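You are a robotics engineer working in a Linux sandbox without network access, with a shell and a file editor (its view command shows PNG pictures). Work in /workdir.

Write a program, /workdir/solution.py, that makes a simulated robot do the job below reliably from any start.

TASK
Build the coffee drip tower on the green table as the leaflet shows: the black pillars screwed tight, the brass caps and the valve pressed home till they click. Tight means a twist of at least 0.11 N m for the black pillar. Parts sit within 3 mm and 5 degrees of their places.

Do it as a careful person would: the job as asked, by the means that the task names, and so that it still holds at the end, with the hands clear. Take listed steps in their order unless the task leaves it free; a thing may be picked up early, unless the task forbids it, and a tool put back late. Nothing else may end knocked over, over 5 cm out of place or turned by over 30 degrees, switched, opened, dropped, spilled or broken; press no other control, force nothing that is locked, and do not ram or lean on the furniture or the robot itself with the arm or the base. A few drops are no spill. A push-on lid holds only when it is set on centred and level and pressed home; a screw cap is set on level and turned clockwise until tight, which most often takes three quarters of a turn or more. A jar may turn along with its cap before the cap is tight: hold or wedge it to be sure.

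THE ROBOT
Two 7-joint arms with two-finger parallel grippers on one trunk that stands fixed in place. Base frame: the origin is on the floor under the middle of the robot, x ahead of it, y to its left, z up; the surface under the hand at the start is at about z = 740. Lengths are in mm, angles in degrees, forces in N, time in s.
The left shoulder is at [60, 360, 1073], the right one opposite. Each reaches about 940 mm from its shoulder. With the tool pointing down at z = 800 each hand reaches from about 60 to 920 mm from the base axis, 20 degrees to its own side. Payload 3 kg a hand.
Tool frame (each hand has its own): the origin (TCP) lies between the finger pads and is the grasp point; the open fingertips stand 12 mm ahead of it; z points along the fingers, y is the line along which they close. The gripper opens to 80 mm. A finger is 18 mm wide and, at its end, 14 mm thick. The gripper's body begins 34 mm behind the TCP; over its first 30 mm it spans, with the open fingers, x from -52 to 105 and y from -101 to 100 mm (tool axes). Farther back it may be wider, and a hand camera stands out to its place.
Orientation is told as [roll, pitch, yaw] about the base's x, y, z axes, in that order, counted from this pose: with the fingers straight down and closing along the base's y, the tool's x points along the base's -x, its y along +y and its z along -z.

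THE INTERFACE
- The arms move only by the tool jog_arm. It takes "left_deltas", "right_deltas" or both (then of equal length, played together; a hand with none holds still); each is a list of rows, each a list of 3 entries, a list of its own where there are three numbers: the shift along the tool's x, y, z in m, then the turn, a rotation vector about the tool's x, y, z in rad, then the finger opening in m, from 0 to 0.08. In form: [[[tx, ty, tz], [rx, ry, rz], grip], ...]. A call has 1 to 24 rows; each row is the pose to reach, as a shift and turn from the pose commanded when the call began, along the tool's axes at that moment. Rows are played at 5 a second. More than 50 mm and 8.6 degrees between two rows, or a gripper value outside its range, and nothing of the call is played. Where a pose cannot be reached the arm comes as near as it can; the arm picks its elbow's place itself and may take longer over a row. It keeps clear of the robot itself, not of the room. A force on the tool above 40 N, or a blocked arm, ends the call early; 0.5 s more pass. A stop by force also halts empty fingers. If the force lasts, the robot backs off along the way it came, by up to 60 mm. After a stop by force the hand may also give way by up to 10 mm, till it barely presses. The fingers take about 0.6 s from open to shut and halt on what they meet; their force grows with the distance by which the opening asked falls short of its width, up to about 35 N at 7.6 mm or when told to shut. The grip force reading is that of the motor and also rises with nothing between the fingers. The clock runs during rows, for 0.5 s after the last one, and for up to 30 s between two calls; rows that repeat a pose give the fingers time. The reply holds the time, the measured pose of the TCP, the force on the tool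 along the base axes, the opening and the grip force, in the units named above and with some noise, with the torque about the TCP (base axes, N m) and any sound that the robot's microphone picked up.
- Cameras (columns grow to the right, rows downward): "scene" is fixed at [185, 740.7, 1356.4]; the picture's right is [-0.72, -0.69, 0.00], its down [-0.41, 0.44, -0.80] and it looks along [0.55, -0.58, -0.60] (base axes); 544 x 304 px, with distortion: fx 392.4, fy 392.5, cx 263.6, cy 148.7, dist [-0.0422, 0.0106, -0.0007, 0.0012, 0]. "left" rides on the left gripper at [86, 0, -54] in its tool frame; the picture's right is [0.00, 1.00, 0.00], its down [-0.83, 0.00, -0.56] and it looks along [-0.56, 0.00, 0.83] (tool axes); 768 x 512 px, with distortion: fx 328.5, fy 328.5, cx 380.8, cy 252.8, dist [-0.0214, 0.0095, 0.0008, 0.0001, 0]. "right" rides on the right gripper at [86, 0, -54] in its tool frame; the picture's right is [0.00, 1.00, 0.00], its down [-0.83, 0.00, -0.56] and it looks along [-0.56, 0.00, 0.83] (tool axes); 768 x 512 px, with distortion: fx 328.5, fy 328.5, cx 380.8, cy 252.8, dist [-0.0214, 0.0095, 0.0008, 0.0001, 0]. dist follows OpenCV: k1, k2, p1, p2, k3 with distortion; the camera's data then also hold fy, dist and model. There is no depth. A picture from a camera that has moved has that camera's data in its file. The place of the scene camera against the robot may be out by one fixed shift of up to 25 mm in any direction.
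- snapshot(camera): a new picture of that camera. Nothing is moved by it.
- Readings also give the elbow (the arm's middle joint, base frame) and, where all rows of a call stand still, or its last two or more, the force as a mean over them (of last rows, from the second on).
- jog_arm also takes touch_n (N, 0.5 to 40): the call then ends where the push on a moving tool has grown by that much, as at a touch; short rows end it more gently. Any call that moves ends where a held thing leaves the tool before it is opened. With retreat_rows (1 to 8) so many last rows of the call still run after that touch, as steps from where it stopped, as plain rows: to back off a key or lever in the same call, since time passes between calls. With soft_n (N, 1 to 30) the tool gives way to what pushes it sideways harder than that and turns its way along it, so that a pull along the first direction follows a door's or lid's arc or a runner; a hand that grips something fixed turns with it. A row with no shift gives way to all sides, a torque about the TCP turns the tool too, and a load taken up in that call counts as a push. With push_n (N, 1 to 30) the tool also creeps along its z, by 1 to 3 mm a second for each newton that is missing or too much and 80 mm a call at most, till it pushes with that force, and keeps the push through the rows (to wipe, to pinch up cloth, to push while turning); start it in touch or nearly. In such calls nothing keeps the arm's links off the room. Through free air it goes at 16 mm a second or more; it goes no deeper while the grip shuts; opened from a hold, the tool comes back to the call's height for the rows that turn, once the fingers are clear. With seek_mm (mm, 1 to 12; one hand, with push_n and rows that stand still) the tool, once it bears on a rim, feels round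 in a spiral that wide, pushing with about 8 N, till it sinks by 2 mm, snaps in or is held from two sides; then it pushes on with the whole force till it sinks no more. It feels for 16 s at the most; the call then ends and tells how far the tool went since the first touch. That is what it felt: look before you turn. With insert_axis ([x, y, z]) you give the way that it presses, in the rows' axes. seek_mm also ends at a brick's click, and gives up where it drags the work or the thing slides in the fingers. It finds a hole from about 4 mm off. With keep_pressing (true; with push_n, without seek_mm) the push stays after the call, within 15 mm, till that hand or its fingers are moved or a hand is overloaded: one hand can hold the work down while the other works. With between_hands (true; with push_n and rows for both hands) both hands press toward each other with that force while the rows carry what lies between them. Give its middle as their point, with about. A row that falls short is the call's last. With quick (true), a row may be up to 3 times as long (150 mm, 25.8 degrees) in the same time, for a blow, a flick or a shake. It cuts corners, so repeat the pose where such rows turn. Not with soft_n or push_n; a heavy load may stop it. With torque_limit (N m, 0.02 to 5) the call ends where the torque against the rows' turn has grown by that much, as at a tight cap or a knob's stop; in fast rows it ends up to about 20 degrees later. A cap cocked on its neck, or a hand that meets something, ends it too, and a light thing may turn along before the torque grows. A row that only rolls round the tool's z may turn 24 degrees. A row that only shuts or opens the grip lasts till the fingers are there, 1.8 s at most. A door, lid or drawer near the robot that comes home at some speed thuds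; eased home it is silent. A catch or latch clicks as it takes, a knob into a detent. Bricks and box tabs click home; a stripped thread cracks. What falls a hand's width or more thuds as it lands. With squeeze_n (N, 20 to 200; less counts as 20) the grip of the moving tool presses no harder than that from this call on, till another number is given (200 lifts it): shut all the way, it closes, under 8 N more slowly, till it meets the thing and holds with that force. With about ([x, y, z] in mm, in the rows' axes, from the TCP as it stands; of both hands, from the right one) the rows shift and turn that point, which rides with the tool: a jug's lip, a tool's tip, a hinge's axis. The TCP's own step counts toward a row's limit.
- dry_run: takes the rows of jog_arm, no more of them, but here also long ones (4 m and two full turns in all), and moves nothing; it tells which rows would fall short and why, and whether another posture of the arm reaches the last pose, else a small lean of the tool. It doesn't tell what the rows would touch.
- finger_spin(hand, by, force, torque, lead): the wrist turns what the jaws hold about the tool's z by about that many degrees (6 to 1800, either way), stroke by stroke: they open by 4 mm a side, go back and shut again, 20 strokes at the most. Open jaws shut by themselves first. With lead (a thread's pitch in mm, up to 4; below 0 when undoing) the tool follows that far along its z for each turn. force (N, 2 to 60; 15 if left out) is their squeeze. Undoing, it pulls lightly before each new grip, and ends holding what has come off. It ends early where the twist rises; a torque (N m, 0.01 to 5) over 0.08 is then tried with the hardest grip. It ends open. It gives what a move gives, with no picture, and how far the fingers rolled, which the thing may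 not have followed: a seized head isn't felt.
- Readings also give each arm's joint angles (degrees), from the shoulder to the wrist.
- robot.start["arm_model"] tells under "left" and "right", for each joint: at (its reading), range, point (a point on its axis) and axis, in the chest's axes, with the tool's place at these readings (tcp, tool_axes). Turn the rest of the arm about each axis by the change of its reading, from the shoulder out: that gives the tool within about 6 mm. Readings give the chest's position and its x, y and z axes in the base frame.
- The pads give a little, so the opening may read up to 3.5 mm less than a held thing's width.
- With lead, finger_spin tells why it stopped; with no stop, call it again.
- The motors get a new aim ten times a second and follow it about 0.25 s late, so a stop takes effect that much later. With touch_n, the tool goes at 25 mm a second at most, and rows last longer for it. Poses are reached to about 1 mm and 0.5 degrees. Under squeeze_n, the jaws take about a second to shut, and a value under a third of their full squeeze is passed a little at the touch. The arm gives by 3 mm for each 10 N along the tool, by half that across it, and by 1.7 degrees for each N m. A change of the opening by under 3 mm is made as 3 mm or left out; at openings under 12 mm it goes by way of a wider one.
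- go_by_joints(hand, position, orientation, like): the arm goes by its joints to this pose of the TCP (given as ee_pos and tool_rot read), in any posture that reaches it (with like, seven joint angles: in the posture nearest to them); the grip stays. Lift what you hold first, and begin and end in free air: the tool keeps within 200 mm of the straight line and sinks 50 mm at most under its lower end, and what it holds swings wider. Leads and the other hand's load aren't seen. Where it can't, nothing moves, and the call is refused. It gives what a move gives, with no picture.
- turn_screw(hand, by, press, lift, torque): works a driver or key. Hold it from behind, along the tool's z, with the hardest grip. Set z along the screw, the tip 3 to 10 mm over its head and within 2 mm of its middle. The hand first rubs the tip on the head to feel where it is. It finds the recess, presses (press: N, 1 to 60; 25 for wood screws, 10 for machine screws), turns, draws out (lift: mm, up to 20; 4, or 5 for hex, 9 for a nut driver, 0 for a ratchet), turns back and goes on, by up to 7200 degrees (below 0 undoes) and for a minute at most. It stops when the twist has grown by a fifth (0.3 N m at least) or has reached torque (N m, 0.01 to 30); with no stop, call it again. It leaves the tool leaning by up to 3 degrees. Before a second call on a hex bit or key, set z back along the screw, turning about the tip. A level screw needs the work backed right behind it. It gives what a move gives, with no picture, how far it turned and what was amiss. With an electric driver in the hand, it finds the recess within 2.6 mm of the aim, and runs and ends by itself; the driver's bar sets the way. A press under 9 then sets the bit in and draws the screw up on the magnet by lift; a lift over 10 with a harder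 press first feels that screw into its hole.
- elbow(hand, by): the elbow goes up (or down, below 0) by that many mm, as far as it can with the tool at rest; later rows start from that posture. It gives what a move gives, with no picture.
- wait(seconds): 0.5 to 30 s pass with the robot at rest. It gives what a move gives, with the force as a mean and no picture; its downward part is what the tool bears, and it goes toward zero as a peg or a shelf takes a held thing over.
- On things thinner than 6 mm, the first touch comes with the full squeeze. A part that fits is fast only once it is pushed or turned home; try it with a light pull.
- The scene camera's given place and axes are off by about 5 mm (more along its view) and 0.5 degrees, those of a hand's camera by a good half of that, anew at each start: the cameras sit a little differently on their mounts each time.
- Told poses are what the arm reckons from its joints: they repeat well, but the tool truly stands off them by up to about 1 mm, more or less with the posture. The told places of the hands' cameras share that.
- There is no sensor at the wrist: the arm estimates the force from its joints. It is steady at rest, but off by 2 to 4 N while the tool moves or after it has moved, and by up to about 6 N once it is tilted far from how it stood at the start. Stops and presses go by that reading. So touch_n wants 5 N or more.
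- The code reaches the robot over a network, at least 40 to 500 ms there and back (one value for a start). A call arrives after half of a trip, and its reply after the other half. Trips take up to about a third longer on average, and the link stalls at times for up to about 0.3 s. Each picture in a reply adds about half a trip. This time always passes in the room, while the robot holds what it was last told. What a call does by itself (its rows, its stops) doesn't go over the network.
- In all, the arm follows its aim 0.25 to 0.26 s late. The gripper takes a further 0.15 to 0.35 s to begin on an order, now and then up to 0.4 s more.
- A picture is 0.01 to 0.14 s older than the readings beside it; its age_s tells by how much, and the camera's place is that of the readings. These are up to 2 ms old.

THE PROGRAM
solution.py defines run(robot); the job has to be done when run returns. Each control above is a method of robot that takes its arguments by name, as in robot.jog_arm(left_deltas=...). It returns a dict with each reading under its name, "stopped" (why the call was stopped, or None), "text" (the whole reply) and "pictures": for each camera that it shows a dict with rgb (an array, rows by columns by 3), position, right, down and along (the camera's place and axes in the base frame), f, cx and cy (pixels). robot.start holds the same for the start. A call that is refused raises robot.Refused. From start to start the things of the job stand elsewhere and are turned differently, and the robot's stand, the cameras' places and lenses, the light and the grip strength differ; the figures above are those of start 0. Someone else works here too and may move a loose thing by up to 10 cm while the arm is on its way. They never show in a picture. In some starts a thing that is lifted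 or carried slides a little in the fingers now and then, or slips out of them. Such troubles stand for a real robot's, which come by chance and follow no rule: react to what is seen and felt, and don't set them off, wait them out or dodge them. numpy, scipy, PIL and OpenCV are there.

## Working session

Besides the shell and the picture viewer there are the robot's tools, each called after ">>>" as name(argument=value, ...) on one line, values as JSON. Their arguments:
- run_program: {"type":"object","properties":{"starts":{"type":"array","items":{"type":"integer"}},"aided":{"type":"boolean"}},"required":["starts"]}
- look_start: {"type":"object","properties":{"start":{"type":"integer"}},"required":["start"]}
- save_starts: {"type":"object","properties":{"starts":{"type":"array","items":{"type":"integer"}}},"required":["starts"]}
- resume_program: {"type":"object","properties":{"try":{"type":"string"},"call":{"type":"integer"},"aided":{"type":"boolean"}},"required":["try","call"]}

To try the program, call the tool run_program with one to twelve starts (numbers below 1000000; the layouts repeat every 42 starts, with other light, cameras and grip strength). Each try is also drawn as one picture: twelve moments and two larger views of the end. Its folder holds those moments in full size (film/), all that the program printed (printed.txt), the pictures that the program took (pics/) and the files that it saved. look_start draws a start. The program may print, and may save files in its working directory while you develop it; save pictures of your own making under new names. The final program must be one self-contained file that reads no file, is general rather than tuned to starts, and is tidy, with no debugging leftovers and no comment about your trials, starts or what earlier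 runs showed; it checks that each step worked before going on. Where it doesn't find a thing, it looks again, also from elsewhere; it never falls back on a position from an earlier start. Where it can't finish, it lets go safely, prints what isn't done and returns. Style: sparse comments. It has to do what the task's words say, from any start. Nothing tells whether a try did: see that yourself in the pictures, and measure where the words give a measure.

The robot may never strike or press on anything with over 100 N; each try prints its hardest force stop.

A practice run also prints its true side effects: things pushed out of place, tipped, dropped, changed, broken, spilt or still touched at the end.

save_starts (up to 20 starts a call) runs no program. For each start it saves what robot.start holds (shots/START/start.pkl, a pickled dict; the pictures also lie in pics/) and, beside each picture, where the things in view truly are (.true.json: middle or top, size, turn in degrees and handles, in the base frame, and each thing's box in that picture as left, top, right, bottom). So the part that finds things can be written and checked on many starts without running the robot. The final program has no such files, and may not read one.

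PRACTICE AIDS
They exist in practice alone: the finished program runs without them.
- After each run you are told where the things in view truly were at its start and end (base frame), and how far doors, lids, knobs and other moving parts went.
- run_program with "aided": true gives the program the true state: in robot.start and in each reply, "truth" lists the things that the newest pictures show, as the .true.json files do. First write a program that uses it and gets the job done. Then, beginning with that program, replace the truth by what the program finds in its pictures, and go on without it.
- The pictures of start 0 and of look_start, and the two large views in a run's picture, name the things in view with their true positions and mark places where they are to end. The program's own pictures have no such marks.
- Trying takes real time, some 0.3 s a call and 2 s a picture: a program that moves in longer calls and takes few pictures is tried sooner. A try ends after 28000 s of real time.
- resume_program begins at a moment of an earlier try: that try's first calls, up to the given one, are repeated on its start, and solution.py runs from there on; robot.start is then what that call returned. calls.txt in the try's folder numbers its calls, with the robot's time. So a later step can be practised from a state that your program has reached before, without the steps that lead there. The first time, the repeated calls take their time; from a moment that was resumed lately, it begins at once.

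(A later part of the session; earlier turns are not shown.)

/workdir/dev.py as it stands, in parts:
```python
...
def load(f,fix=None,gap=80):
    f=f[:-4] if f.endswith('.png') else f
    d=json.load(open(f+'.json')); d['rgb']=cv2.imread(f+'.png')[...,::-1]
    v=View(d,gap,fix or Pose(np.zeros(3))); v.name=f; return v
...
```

```bash
cd /workdir && cat src/25_parts.py src/28_reach.py src/30_arm.py src/40_plan.py
```

```text
def ring_outline():
    lobe = Outline().circle(4.6, 10, at=(58, 0)).circle(13.2, 10, at=(58, 0), arc=(-80, 80)).circle(40.8, 10, arc=(26, 94))
    for side in (-1, 1):
        lobe.line([39, side * 16.2, 10], [58, side * 13.4, 10])
    ring = Outline().circle(23.5, 10)
    for k in range(3):
        ring.join(lobe, upright([0, 0, 0], 120 * k))
    return ring


def base_outline():
    base = Outline().circle(77.5, 21.4, side=-1).circle(34.6, 28.2).circle(38.1, 28.2)
    for x, y in POSTS:
        base.flank(3, 24, 33, at=(x, y)).circle(3, 34, side=-1, at=(x, y))
    return base


def pin_outline(top):
    return Outline().flank(3.8, 101, top - 3, step=1.5).circle(3.2, top - 0.8, side=-1).circle(3.8, 100, side=1)


def black_outline():
    pillar = pin_outline(124)
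    for k in range(6):
        a, b, face = heading(60 * k - 30) * 10.9, heading(60 * k + 30) * 10.9, heading(60 * k)
        pillar.line(a + Z * 100, b + Z * 100, -face, 2).line(a, b, face, 2)
        pillar.crease(a, a + Z * 100, heading(60 * k - 60), face)
    return pillar


def cap_outline():
    cap = Outline().flank(8, 0.5, 12.5, step=1).circle(8, 0).circle(4.2, 0, up=-1)
    return cap.dome(8, 12)


class Kind:
    """solids are (x, y, radius, from z, to z); the fingers close on width with their tips at height tip."""

    def __init__(self, name, outline, solids, width=0, tip=0, period=0):
        self.name, self.outline, self.width, self.tip, self.period = name, outline, width, tip, period
        self.solids = np.array([s if len(s) == 5 else (0, 0, *s) for s in solids], float)
        self.radius = float((np.hypot(*self.solids[:, :2].T) + self.solids[:, 2]).max())
        self.height = float(self.solids[:, 4].max())
        self.skin = np.vstack([cylinder_skin(*s) for s in self.solids])


def cylinder_skin(x, y, r, z0, z1):
    levels = [(r, z) for z in np.linspace(z0, z1, 2 + int((z1 - z0) / 14))] + [(s, z1) for s in np.arange(r - 12, 0, -12)]
    return np.array([heading(a) * s + [x, y, z] for s, z in levels for a in np.linspace(0, 360, 6 + int(s * 0.6), endpoint=False)])


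POSTS = np.array([heading(120 * k)[:2] * 58 for k in range(3)])
BASE = Kind("base", base_outline(), [(78, 0, 21.4), (38, 21, 23)] + [(x, y, 3, 23, 34) for x, y in POSTS], period=120)
BLACK = Kind("black pillar", black_outline(), [(10.2, 0, 100), (3.8, 100, 124)], 19, 85, 60)
BEECH = Kind("beech pillar", pin_outline(119).flank(10.4, 1, 99).circle(10.4, 100).circle(10.4, 0, side=1),
             [(10.4, 0, 100), (3.8, 100, 119)], 21, 84)
RING = Kind("walnut ring", ring_outline(),
            [(40.8, 0, 10)] + [(x * s, y * s, r, 0, 10) for x, y in POSTS for s, r in ((1, 13.2), (0.75, 15))], 17.3, 1.5, 120)
CARAFE = Kind("carafe", Outline().circle(23.8, 68.2).circle(21, 68.2).circle(24, 48.2, side=1).circle(24, 61.8, side=1)
              .flank(32.3, 3, 13).flank(32.3, 16, 44, 25).circle(31.7, 3, side=1).flank(24, 49, 66),
              [(32, 0, 16), (28, 16, 32), (24, 32, 68)], 48, 53)
GLASS = Kind("grounds glass", Outline().circle(27.9, 68.2).circle(24.9, 68.2).circle(27.9, 56, side=1).circle(27.9, 66, side=1)
             .circle(27.9, 56, side=-1).flank(27.9, 14, 66), [(22, 0, 12), (28, 12, 68)], 56, 52)
TANK = Kind("drip tank", Outline().circle(27.9, 78.1).circle(25, 78.1).flank(27.9, 14, 76).circle(27.9, 34, side=1)
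            .circle(27.9, 64, side=1), [(22, 0, 12), (28, 12, 78)], 56, 62)
FILTER = Kind("stem filter", Outline().circle(17.6, 3.2, side=-1).circle(17.6, 0, side=1).flank(6.2, 40, 51, step=1.5)
              .circle(6.1, 52, side=-1).circle(6.2, 39, side=1).flank(1.9, 12, 36), [(18, 0, 3), (2, 3, 39), (6.2, 39, 53)], 12.4, 45)
SPREADER = Kind("drip spreader", Outline().circle(28, 16.5).circle(25.7, 16.5).flank(28, 7, 15).circle(28, 6.9, side=1),
                [(23, 0, 7), (28, 7, 16.5)], 56, 8.5)
COVER = Kind("tank cover", Outline().circle(27.7, 16.7, side=-1).circle(7.2, 17.2).flank(27.9, 8, 15).circle(27.8, 7.2, side=1),
             [(23, 0, 7), (28, 7, 17)], 56, 8.5)
VALVE = Kind("drip valve", Outline().flank(5.8, 93, 111, step=1.5).circle(5.8, 92, side=1).circle(4.3, 114.4, side=-1)
             .flank(2.1, 20, 90).circle(9, 14), [(7, 0, 10), (9, 10, 14), (2.1, 14, 92), (5.8, 92, 115)], 11.6, 96)
CAP = Kind("brass cap", cap_outline(), [(8, 0, 15), (5.5, 15, 19)], 16)


# ---------------------------------------------------------------- reach and clearance

SHOULDER = {"left": np.array([60.0, 360.0, 1073.0]), "right": np.array([60.0, -360.0, 1073.0])}
UPPER_ARM, FOREARM, WRIST_OFFSET, HAND_LENGTH = 326.6, 392.8, 88.0, 207.0
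FOREARM_KINK = math.atan2(82.5, 384)


def cross(a, b):
    return np.array([a[1] * b[2] - a[2] * b[1], a[2] * b[0] - a[0] * b[2], a[0] * b[1] - a[1] * b[0]])


def direction(v):
    return v / max(math.sqrt(v @ v), 1e-9)


class Posture:
    """The arm with its elbow up and its tool at pose."""

    def __init__(self, hand, pose):
        shoulder, z = SHOULDER[hand], pose.axis
        self.knuckle = pose.p - HAND_LENGTH * z
        forearm = direction((self.knuckle - shoulder) * [1, 1, 0]) + 0.2 * Z
        for _ in range(5):
            out = direction(forearm - (forearm @ z) * z)
            self.wrist = self.knuckle - WRIST_OFFSET * out
            self.span = math.sqrt((self.wrist - shoulder) @ (self.wrist - shoulder))
            along = (self.wrist - shoulder) / self.span
            up = direction(Z - along[2] * along)
            foot = min((UPPER_ARM ** 2 - FOREARM ** 2 + self.span ** 2) / (2 * self.span), UPPER_ARM)
            self.elbow = shoulder + foot * along + math.sqrt(max(UPPER_ARM ** 2 - foot ** 2, 0)) * up
            bone, side = direction(self.wrist - self.elbow), cross(up, along)
            forearm = bone * math.cos(FOREARM_KINK) + cross(side, bone) * math.sin(FOREARM_KINK)
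        self.forearm, self.hinge = forearm, direction(cross(forearm, z))
        self.bend = math.degrees(math.acos(max(-1, min(1, forearm @ z))))
        self.roll = math.degrees(math.acos(max(-1, min(1, self.hinge @ side))))
        spin = math.degrees(math.atan2(pose.R[:, 1] @ -out, pose.R[:, 0] @ -out))
        self.spin = wrap(spin * (1 if hand == "right" else -1) - 45) + 45

    @property
    def feasible(self):
        return 250 < self.span < 716 and 14 < self.bend < 160 and self.roll < 115 and -108 < self.spin < 197

    @property
    def strain(self):
        return (max(self.span - 670, 0) / 25) ** 2 + (max(30 - self.bend, 0) / 12) ** 2 + (self.roll / 70) ** 2 \
            + (self.spin / 110) ** 2 + (max(330 - self.span, 0) / 50) ** 2

    def links(self, pose):
        """Capsules round the wrist and forearm: two ends and a radius."""
        return ((pose.p - 145 * pose.axis, self.knuckle - 10 * pose.axis, 50), (self.knuckle, self.wrist, 50),
                (self.wrist - 70 * self.hinge, self.wrist + 70 * self.hinge, 54),
                (self.wrist, self.wrist - 250 * self.forearm, 62), (self.wrist - 250 * self.forearm, self.elbow, 75))


def hand_boxes(gap):
    """The hand in its tool frame: lower and upper corners. The first four are the fingers."""
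    h = gap / 2
    boxes = [((-9, h, -5), (9, h + 15, 12)), ((-9, -h - 15, -5), (9, -h, 12)),
             ((-10.5, h + 5, -34), (10.5, h + 26, -5)), ((-10.5, -h - 26, -34), (10.5, -h - 5, -5)),
             ((-19, -102, -100), (19, 102, -34)), ((-32, -50, -105), (32, 50, -75)), ((-52, -21, -82), (-28, 21, -41)),
             ((73, -16, -84), (109, 16, -45)), ((19, -6, -95), (73, 6, -66)), ((-80, -80, -160), (80, 80, -104))]
    return np.array(boxes, float)


CORNERS = np.array(list(itertools.product((0, 1), repeat=3)))


class Room:
    """Everything to keep clear of, as points, above the table."""

    def __init__(self, points):
        self.points = points

    def gaps(self, pose, boxes):
        """The distance of each box from the nearest obstacle or the table."""
        corners = boxes[:, CORNERS, np.arange(3)]
        gaps = (corners @ pose.R[2]).min(1) + pose.p[2] - TABLE
        near = self.points - pose.p
        near = near[np.einsum("ij,ij->i", near, near) < 215 ** 2] @ pose.R
        if len(near):
            outside = np.maximum(np.maximum(boxes[:, None, 0] - near, near - boxes[:, None, 1]), 0)
            gaps = np.minimum(gaps, np.sqrt(np.einsum("ijk,ijk->ij", outside, outside).min(1)))
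        return gaps

    def arm_gap(self, pose, posture):
        links = posture.links(pose)
        high = self.points[self.points[:, 2] > min(min(a[2], b[2]) - r for a, b, r in links) - 40]
        gap = 40.0
        for a, b, r in links if len(high) else ():
            share = np.clip((high - a) @ (b - a) / ((b - a) @ (b - a)), 0, 1)
            off = high - a - share[:, None] * (b - a)
            gap = min(gap, math.sqrt(np.einsum("ij,ij->i", off, off).min()) - r)
        return gap


# ---------------------------------------------------------------- the arms

def between(a, b, share):
    return Pose(a.p + (b.p - a.p) * share, a.R @ turn(turn_of(a.R.T @ b.R) * share))


def steps_to(a, b, shift=40.0, twist=7.5):
    turning = turn_of(a.R.T @ b.R)
    count = max(1, math.ceil(dist(a.p, b.p) / shift), math.ceil(np.linalg.norm(turning) / twist))
    shares = np.arange(1, count + 1)[:, None] / count
    return [Pose(p, a.R @ R) for p, R in zip(a.p + (b.p - a.p) * shares, turn(turning * shares))]


class Arm:
    def __init__(self, robot, name, state):
        self.robot, self.name, self.state = robot, name, state
        self.opening = min(80.0, self.gap)
        self.fix = Pose(np.zeros(3))
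        self.part = self.hold = None
        self.heard = ""

    @property
    def pose(self):
        rpy = Rotation.from_euler("xyz", self.state[self.name + "_tool_rot"], degrees=True)
        return Pose(self.state[self.name + "_ee_pos"], rpy.as_matrix() @ DOWN)

    @property
    def gap(self):
        return float(self.state[self.name + "_finger_gap"])

    @property
    def force(self):
        return np.array(self.state[self.name + "_ft_force"], float)

    @property
    def boxes(self):
        return hand_boxes(self.gap) if self.part is None else loaded_boxes(self.part.kind, self.hold)

    def call(self, control, **arguments):
        reply = getattr(self.robot, control)(**arguments)
        self.state.update(reply)
        self.heard += "".join(line for line in reply["text"].splitlines() if "click" in line)
        return reply

    def rows(self, poses):
        back = self.pose.inv()
        moves = [back @ pose for pose in poses]
        return [[(m.p / 1000).tolist(), np.radians(turn_of(m.R)).tolist(), self.opening / 1000] for m in moves]

    def jog(self, poses, **options):
        return self.call("jog_arm", **{self.name + "_deltas": self.rows(poses)}, **options)

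    def move(self, *stations, shift=40.0, **options):
        """Goes through the stations in straight lines, easing in and out of each; gives why it stopped, if it did."""
        poses = []
        for a, b in zip((self.pose, *stations), stations):
            steps = steps_to(a, b, shift)
            if len(steps) > 2 and shift > 10:
                steps = [between(a, steps[0], 0.4), *steps[:-1], between(steps[-2], b, 0.6), b]
            poses += steps + [b] * (b is not stations[-1])
        for i in range(0, len(poses), 24):
            stopped = self.jog(poses[i:i + 24], **options)["stopped"]
            if stopped:
                return stopped
        return None

    def reaches(self, *poses):
        reply = self.robot.dry_run(**{self.name + "_deltas": self.rows(poses)})
        return "short" not in reply["text"]

    def grip(self, opening, **options):
        self.opening = float(np.clip(opening, 0, 80))
        self.jog([self.pose] * 2, **options)

    def look(self):
        return View(self.robot.snapshot(camera=self.name)["pictures"][self.name], self.gap, self.fix)


# ---------------------------------------------------------------- planning

def loaded_boxes(kind, hold):
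    skin = hold(kind.skin)
    return np.concatenate([hand_boxes(kind.width), [[skin.min(0), skin.max(0)]]])


def clearance(room, hand, pose, boxes):
    """The least gap round hand, load and arm; below 0 out of reach."""
    posture = Posture(hand, pose)
    return min(room.gaps(pose, boxes).min(), room.arm_gap(pose, posture) + 5) if posture.feasible else -1.0


def facing_out(hand, p):
    return tool(bearing(p - SHOULDER[hand]))


def route(room, hand, start, goal, boxes):
    """The shortest clear way from a family of ways over and round things, as a list of stations."""
    ends = [(pose.p, min(clearance(room, hand, pose, boxes), 25) - 1.5) for pose in (start, goal)]
    known = {}

    def passable(a, b):
        if (a, b) not in known:
            known[a, b] = all(clearance(room, hand, pose, boxes) >= min([22] + [gap + 0.2 * dist(p, pose.p) for p, gap in ends])
                              for pose in steps_to(a, b, 16, 6)[::-1])
        return known[a, b]

    def refuges(pose):
        inward = unit((SHOULDER[hand] - pose.p) * [1, 1, 0])
        spots = [(pose.p + Z * up + inward * pull, pull) for up in (0, 50, 110, 180, 270, 370) for pull in (0, 70, 150, 280)]
        found = [Pose(p, pose.R) for p, pull in spots[1:] if pull < 200]
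        found += [Pose(p, facing_out(hand, p)) for p, pull in spots[1:]]
        return [pose] + [spot for spot in found if spot.p[2] < 1260 and clearance(room, hand, spot, boxes) >= 22]

    def effort(a, b):
        return dist(a.p, b.p) + 2.5 * math.degrees(math.acos(np.clip((np.sum(a.R * b.R) - 1) / 2, -1, 1))) + 40 * (a is not b)

    ways = sorted(itertools.product(refuges(start), refuges(goal)), key=lambda w: effort(start, w[0]) + effort(*w) + effort(w[1], goal))
    for a, b in ways:
        if (a is start or passable(start, a)) and (b is goal or passable(b, goal)) and passable(a, b):
            return [a] * (a is not start) + [b] * (b is not goal) + [goal]
    return None


def hold_on(kind, lean, side=0):
    """An upright part's pose in the frame of a tool that holds it; side is for the rings, which are held by their wall."""
    s, c = abs(math.sin(math.radians(lean))), math.cos(math.radians(lean))
    R = tool(0, lean)
    grasp = Pose(Z * (kind.tip + 12 * c + 9 * s) - R[:, 2] * [3.5, 3.5, 0], R)
    if kind is RING:
        grasp = upright(heading(60) * 31.4, 60 + 90 * side) @ grasp
    return grasp.inv()


def hold_lying(part, lean, end):
    """The same for a part on its side; the camera looks toward its top (end 1) or its foot (end -1)."""
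    kind = part.kind
    s, c = abs(math.sin(math.radians(lean))), math.cos(math.radians(lean))
    R = tool(bearing(end * part.pose.axis), lean)
    spot = part.pose(Z * (10.5 if kind is CAP else kind.tip + 6))
    p = spot - 3.5 * R[:, 2]
    p[2] = max(p[2], part.floor + 1.2 + 12 * c + 9 * s)
    return Pose(p, R).inv() @ part.pose


def awkwardness(room, hand, pose, gap, approach):
    """The cost of working at pose and of coming there along approach; infinite where that can't be done."""
    boxes, cost, least = hand_boxes(gap), 0.0, 40.0
    for share in np.linspace(0, 1, 2 + int(np.linalg.norm(approach) / 25)):
        spot = pose.shifted(approach * share)
        posture = Posture(hand, spot)
        if not posture.feasible:
            return math.inf
        gaps = room.gaps(spot, boxes)
        if gaps[:4].min() < 0.9 or gaps[4:].min() < 2.5:
            return math.inf
        least = min(least, gaps[:4].min() + 6, gaps[4:].min(), room.arm_gap(spot, posture))
        if least < 2.5:
            return math.inf
        cost = max(cost, posture.strain)
    return cost + 30 / least
```

```bash
cd /workdir && cat dev.py truth.py mont.py exp/util.py exp/e3.py; ls runs; ls shots/0 shots/0/pics
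```

```text
import glob,json,os,sys,pickle,time
exec(''.join(open(f).read() for f in sorted(glob.glob('/workdir/src/*.py'))))
np.set_printoptions(precision=2,suppress=True,linewidth=170)
def fix_of(c): return Pose(c[:3],Rotation.from_rotvec(c[3:]).as_matrix())
def load(f,fix=None,gap=80):
    f=f[:-4] if f.endswith('.png') else f
    d=json.load(open(f+'.json')); d['rgb']=cv2.imread(f+'.png')[...,::-1]
    v=View(d,gap,fix or Pose(np.zeros(3))); v.name=f; return v
def L0(run,n):
    f=glob.glob(f'/workdir/runs/{run}_start0/pics/{n}_*.png')[0]; h='left' if 'left' in f else 'right'
    return load(f,fix_of(np.load(f'/workdir/tmp/cal0_{h}.npy')))
def show(view,outline,pose,size=360,hidden=None,pad=12,text=''):
    _,px,n=trace(view,outline,pose,hidden)
    if not len(px): px=view.project(pose.p[None])
    c=(px.min(0)+px.max(0))/2; w=(px.max(0)-px.min(0)).max()+2*pad; s=size/w
    M=np.array([[-s,0,size/2+s*c[0]],[0,-s,size/2+s*c[1]]])
    im=cv2.warpAffine(np.ascontiguousarray(view.rgb[...,::-1]),M,(size,size),flags=cv2.INTER_CUBIC)
    for p in px@M[:,:2].T+M[:,2]: cv2.circle(im,(int(p[0]*8),int(p[1]*8)),8,(255,0,255),-1,cv2.LINE_AA,3)
    cv2.putText(im,text,(3,12),0,0.42,(0,0,255),1)
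    return im
def sheet(ims,cols,out='/workdir/tmp/m.png'):
    ims=list(ims); H=max(i.shape[0] for i in ims);W=max(i.shape[1] for i in ims)
    ims=[cv2.copyMakeBorder(i,0,H-i.shape[0],0,W-i.shape[1],0) for i in ims]
    while len(ims)%cols: ims.append(np.zeros_like(ims[0]))
    cv2.imwrite(out,np.vstack([np.hstack(ims[i:i+cols]) for i in range(0,len(ims),cols)]))
import json,glob,pickle,numpy as np
def truth(i):
    T={}
    for f in glob.glob(f'/workdir/shots/{i%42}/pics/*.true.json'):
        for t in json.load(open(f))['things']: T[(t['name'],tuple(t['centre']))]=t
    return list(T.values())
import cv2, numpy as np, sys, glob, os
# usage: mont.py out cols scale flip files...
out,cols,sc,flip=sys.argv[1],int(sys.argv[2]),float(sys.argv[3]),int(sys.argv[4])
ims=[]
for f in sys.argv[5:]:
    im=cv2.imread(f)
    if flip: im=np.ascontiguousarray(im[::-1,::-1])
    im=cv2.resize(im,None,fx=sc,fy=sc,interpolation=cv2.INTER_AREA if sc<1 else cv2.INTER_CUBIC)
    cv2.putText(im,os.path.basename(f)[:-4],(4,16),0,0.5,(0,0,255),1); ims.append(im)
H=max(i.shape[0] for i in ims);W=max(i.shape[1] for i in ims)
ims=[cv2.copyMakeBorder(i,0,H-i.shape[0],0,W-i.shape[1],0) for i in ims]
while len(ims)%cols: ims.append(np.zeros_like(ims[0]))
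cv2.imwrite(out,np.vstack([np.hstack(ims[i:i+cols]) for i in range(0,len(ims),cols)]))
np.set_printoptions(precision=2,suppress=True,linewidth=170)
def brief(r,h,tag=''):
    skip=('chest','left' if h=='right' else 'right',h+'_elbow',h+'_joint',h+' joints',h+'_ft_force')
    print(tag,' | '.join(l.replace(h+'_','') for l in r['text'].split('\n') if not l.startswith(skip)),'F',r.get(h+'_ft_force'))
    return r
def tr(r,name,near):
    T=[t for t in r['truth'] if name in t['name']]
    if T:
        t=min(T,key=lambda t:dist(t['centre'][:2],np.array(near[:2]))); print('   truth',t['centre'],t['yaw'],t['tilt'],t['foot_top_z'])
B=np.array([679.7,109.5,0])
CAL={'left':[0.26,1.208,0.938,-0.074,0.13,-0.052],'right':[0.163,2.159,-4.491,-0.224,0.12,-0.025]}
def setup(robot):
    st=dict(robot.start); A={h:Arm(robot,h,st) for h in HANDS}
    for h in HANDS: A[h].fix=Pose(CAL[h][:3],turn(CAL[h][3:]))
    return A['left'],A['right']
def tz(a,tag): 
    print(tag,'F',a.force,'T',a.state[a.name+'_ft_torque'],'yaw',round(a.pose.yaw,1),a.pose.p,a.gap)
def run(robot):
    l,a=setup(robot)
    l.move(Pose([450,400,1050],tool(0)))
    base=upright([679.7,109.5,740])
    a.opening=36
    T=Pose([625,-14,900],tool(-4)); a.move(T.shifted(Z*50),T)
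    T=Pose([625,-14,849],tool(-4)); a.move(T,shift=15); a.grip(0); a.move(T.shifted(Z*120))
    S=base([-29,-50.2,0]); T=Pose(S+Z*(34+97+5),tool(26)); a.move(T.shifted(Z*80),T)
    print(a.move(T.shifted(-Z*20),shift=2,touch_n=6)); tz(a,'touch')
    r=brief(a.call('finger_spin',hand='right',by=1800,force=25,torque=0.06,lead=1.0),'right','spin'); tr(robot.snapshot(camera='right'),'black',S)
    a.grip(0); tz(a,'grip')
    T=a.pose
    brief(a.jog([T]*3,push_n=20,keep_pressing=True),'right','push')
    for i in range(14):
        r=a.jog([Pose(a.pose.p,turn(Z*-4)@a.pose.R)]*3,push_n=20,keep_pressing=True); tz(a,'t'); 
        if r['stopped'] or 'sound' in r['text']: brief(r,'right')
        if i%3==2: tr(r,'black',S)
    v=a.look(); print(locate([v],BASE.outline,base,6,np.arange(-30,30,2))[0].yaw)
004_start0
005_start0
006_start0
007_start0
008_start0
009_start0
010_start0
shots/0:
pics
start.pkl

shots/0/pics:
000_left.json
000_left.png
000_left.true.json
000_right.json
000_right.png
000_right.true.json
000_scene.json
000_scene.png
000_scene.true.json
```

View /workdir/start0/pics/000_scene.png

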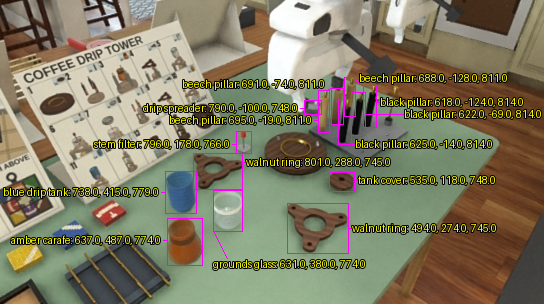

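```bash
cd /workdir && ls runs/004_start0/pics runs/005_start0/pics | head -80; cat ba.py; python3 -c "
import json
print(json.dumps(json.load(open('shots/0/pics/000_left.true.json')),indent=0)[:1500])"
```

```text
runs/004_start0/pics:
000_left.json
000_left.png
000_right.json
000_right.png
000_scene.json
000_scene.png
002_left.json
002_left.png
004_left.json
004_left.png
007_left.json
007_left.png
009_left.json
009_left.png
011_left.json
011_left.png
014_left.json
014_left.png
016_left.json
016_left.png

runs/005_start0/pics:
000_left.json
000_left.png
000_right.json
000_right.png
000_scene.json
000_scene.png
003_left.json
003_left.png
006_left.json
006_left.png
008_left.json
008_left.png
010_left.json
010_left.png
015_left.json
015_left.png
020_left.json
020_left.png
024_left.json
024_left.png
029_left.json
029_left.png
034_left.json
034_left.png
038_left.json
038_left.png
044_right.json
044_right.png
049_right.json
049_right.png
054_right.json
054_right.png
059_right.json
059_right.png
import sys,glob; sys.path.insert(0,'/workdir')
from vis0 import *
from scipy.optimize import least_squares
np.set_printoptions(precision=3,suppress=True,linewidth=150)
def calib(files):
    vs=[V(f) for f in files]; sift=cv2.SIFT_create(1500,contrastThreshold=0.02)
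    F=[]
    for v in vs:
        m=np.full((512,768),255,np.uint8); m[335:,:260]=0; m[335:,490:]=0; m[490:]=0
        k,d=sift.detectAndCompute(cv2.cvtColor(v.bgr,cv2.COLOR_BGR2GRAY),m)
        uv=np.array([x.pt for x in k])-0.25; n=cv2.undistortPoints(uv[:,None],v.K,v.dist)[:,0]; n=np.c_[n,np.ones(len(n))]; F.append((n/np.linalg.norm(n,axis=1)[:,None],d))
    M=[]; bf=cv2.BFMatcher()
    for i in range(len(vs)):
        for j in range(i):
            if np.linalg.norm(vs[i].p-vs[j].p)<40: continue
            m=[(a.queryIdx,a.trainIdx) for a,b in bf.knnMatch(F[i][1],F[j][1],k=2) if a.distance<0.72*b.distance]
            if len(m)<8: continue
            m=np.array(m); M.append([i,j,F[i][0][m[:,0]],F[j][0][m[:,1]]])
    def res1(i,j,a,b):
        A=a@vs[i].R.T; B=b@vs[j].R.T; t=vs[j].p-vs[i].p; t/=np.linalg.norm(t)
        na=np.cross(t,A); nb=np.cross(t,B)
        return 328*np.sum(na*B,1)/np.sqrt(np.sum(na**2,1)+np.sum(nb**2,1))
    def res(x,per=None):
        for k,v in enumerate(vs):
            v.set(np.r_[x[:3],x[3:6]/200])
            if len(x)>6: v.p=v.p+x[6+6*k:9+6*k]; v.R=v.R@Rot.from_rotvec(x[9+6*k:12+6*k]/1000).as_matrix()
        return np.concatenate([res1(*m) for m in M]+[x[6:]*0.7])
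    x=np.zeros(6)
    for th in (10,3,1.5):
        res(x)
        for m in M:
            k=abs(res1(*m))<th; m[2]=m[2][k]; m[3]=m[3][k]
        r=least_squares(res,x,loss='soft_l1',f_scale=0.3); x=r.x; print(len(r.fun),np.median(abs(r.fun)),x[:3],np.degrees(x[3:]/200))
    return np.r_[x[:3],x[3:6]/200]
if __name__=='__main__':
    for h in ('left','right'):
        fs=[f[:-4] for f in sorted(glob.glob(f'runs/006_start0/pics/*_{h}.png'))]
        c=calib(fs); np.save(f'tmp/cal0_{h}.npy',c)
{
"time_s": 0.0,
"things": [
{
"name": "beech pillar",
"centre": [
695.0,
-19.0,
811.0
],
"size": [
21.0,
21.0,
119.0
],
"yaw": -94.0,
"tilt": 0,
"foot_top_z": [
752.0,
871.0
],
"box": [
99,
264,
169,
338
]
},
{
"name": "beech pillar",
"centre": [
691.0,
-74.0,
811.0
],
"size": [
21.0,
21.0,
119.0
],
"yaw": -94.0,
"tilt": 0,
"foot_top_z": [
752.0,
871.0
],
"box": [
47,
262,
129,
336
]
},
{
"name": "beech pillar",
"centre": [
688.0,
-128.0,
811.0
],
"size": [
21.0,
21.0,
119.0
],
"yaw": -94.0,
"tilt": 0,
"foot_top_z": [
752.0,
871.0
],
"box": [
-5,
260,
85,
333
]
},
{
"name": "walnut ring",
"centre": [
494.0,
274.0,
745.0
],
"size": [
127.0,
114.0,
10.0
],
"yaw": 28.0,
"tilt": 0,
"foot_top_z": [
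740.0,
750.0
],
"box": [
292,
78,
418,
188
]
},
{
"name": "walnut ring",
"centre": [
801.0,
288.0,
745.0
],
"size": [
127.0,
114.0,
10.0
],
"yaw": -92.0,
"tilt": 0,
"foot_top_z": [
740.0,
750.0
],
"box": [
339,
291,
424,
347
]
},
{
"name": "amber carafe",
"centre": [
637.0,
487.0,
774.0
],
"size": [
64.0,
64.0,
68.0
],
"yaw": -18.0,
"tilt": 0,
"foot_top_z": [
740.0,
808.0
],
"box": [
506,
210,
574,
277
]
},
{
"name": "grounds glass",
"centre": [
631.0,
380.0,
774.0
],
"size": [
56.0,
56.0,
68.0
],
"yaw": 113.0,
"tilt": 0,
"foot_top_z": [
740.0,
808.0
],
"box": [
431,
213,
485,
275
]
},
{
"name": "blue drip tank",
"centre": [
738.0,
415.0,
779.0
],
"size": [
56.0,
56.0,
78.0
],
"yaw": 90.0,
"tilt": 0,
"foot_top_z": [
740.0,
818.0
],
"box": [
448,
279,
499,
343
]
},
{
"name": "stem filte
```

```bash
cd /workdir && python3 mont.py tmp/m.png 3 0.7 1 runs/004_start0/pics/0{02,04,07,09,11,14}_left.png && python3 - <<'E'
import json,glob
for f in sorted(glob.glob('/workdir/runs/004_start0/pics/*left.json')):
    d=json.load(open(f)); print(f[-14:],[round(x) for x in d['position']],[round(x,2) for x in d['along']])
E
```

```text
/000_left.json [416, 288, 1116] [0.56, -0.0, -0.83]
/002_left.json [619, 330, 1012] [0.86, -0.0, -0.51]
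/004_left.json [699, 451, 1007] [0.89, -0.0, -0.46]
/007_left.json [698, 451, 907] [0.88, 0.0, -0.47]
/009_left.json [699, 330, 1008] [0.88, 0.0, -0.47]
/011_left.json [698, 328, 907] [0.89, -0.0, -0.46]
/014_left.json [699, 209, 1008] [0.88, -0.0, -0.47]
/016_left.json [698, 210, 907] [0.88, -0.01, -0.47]
```

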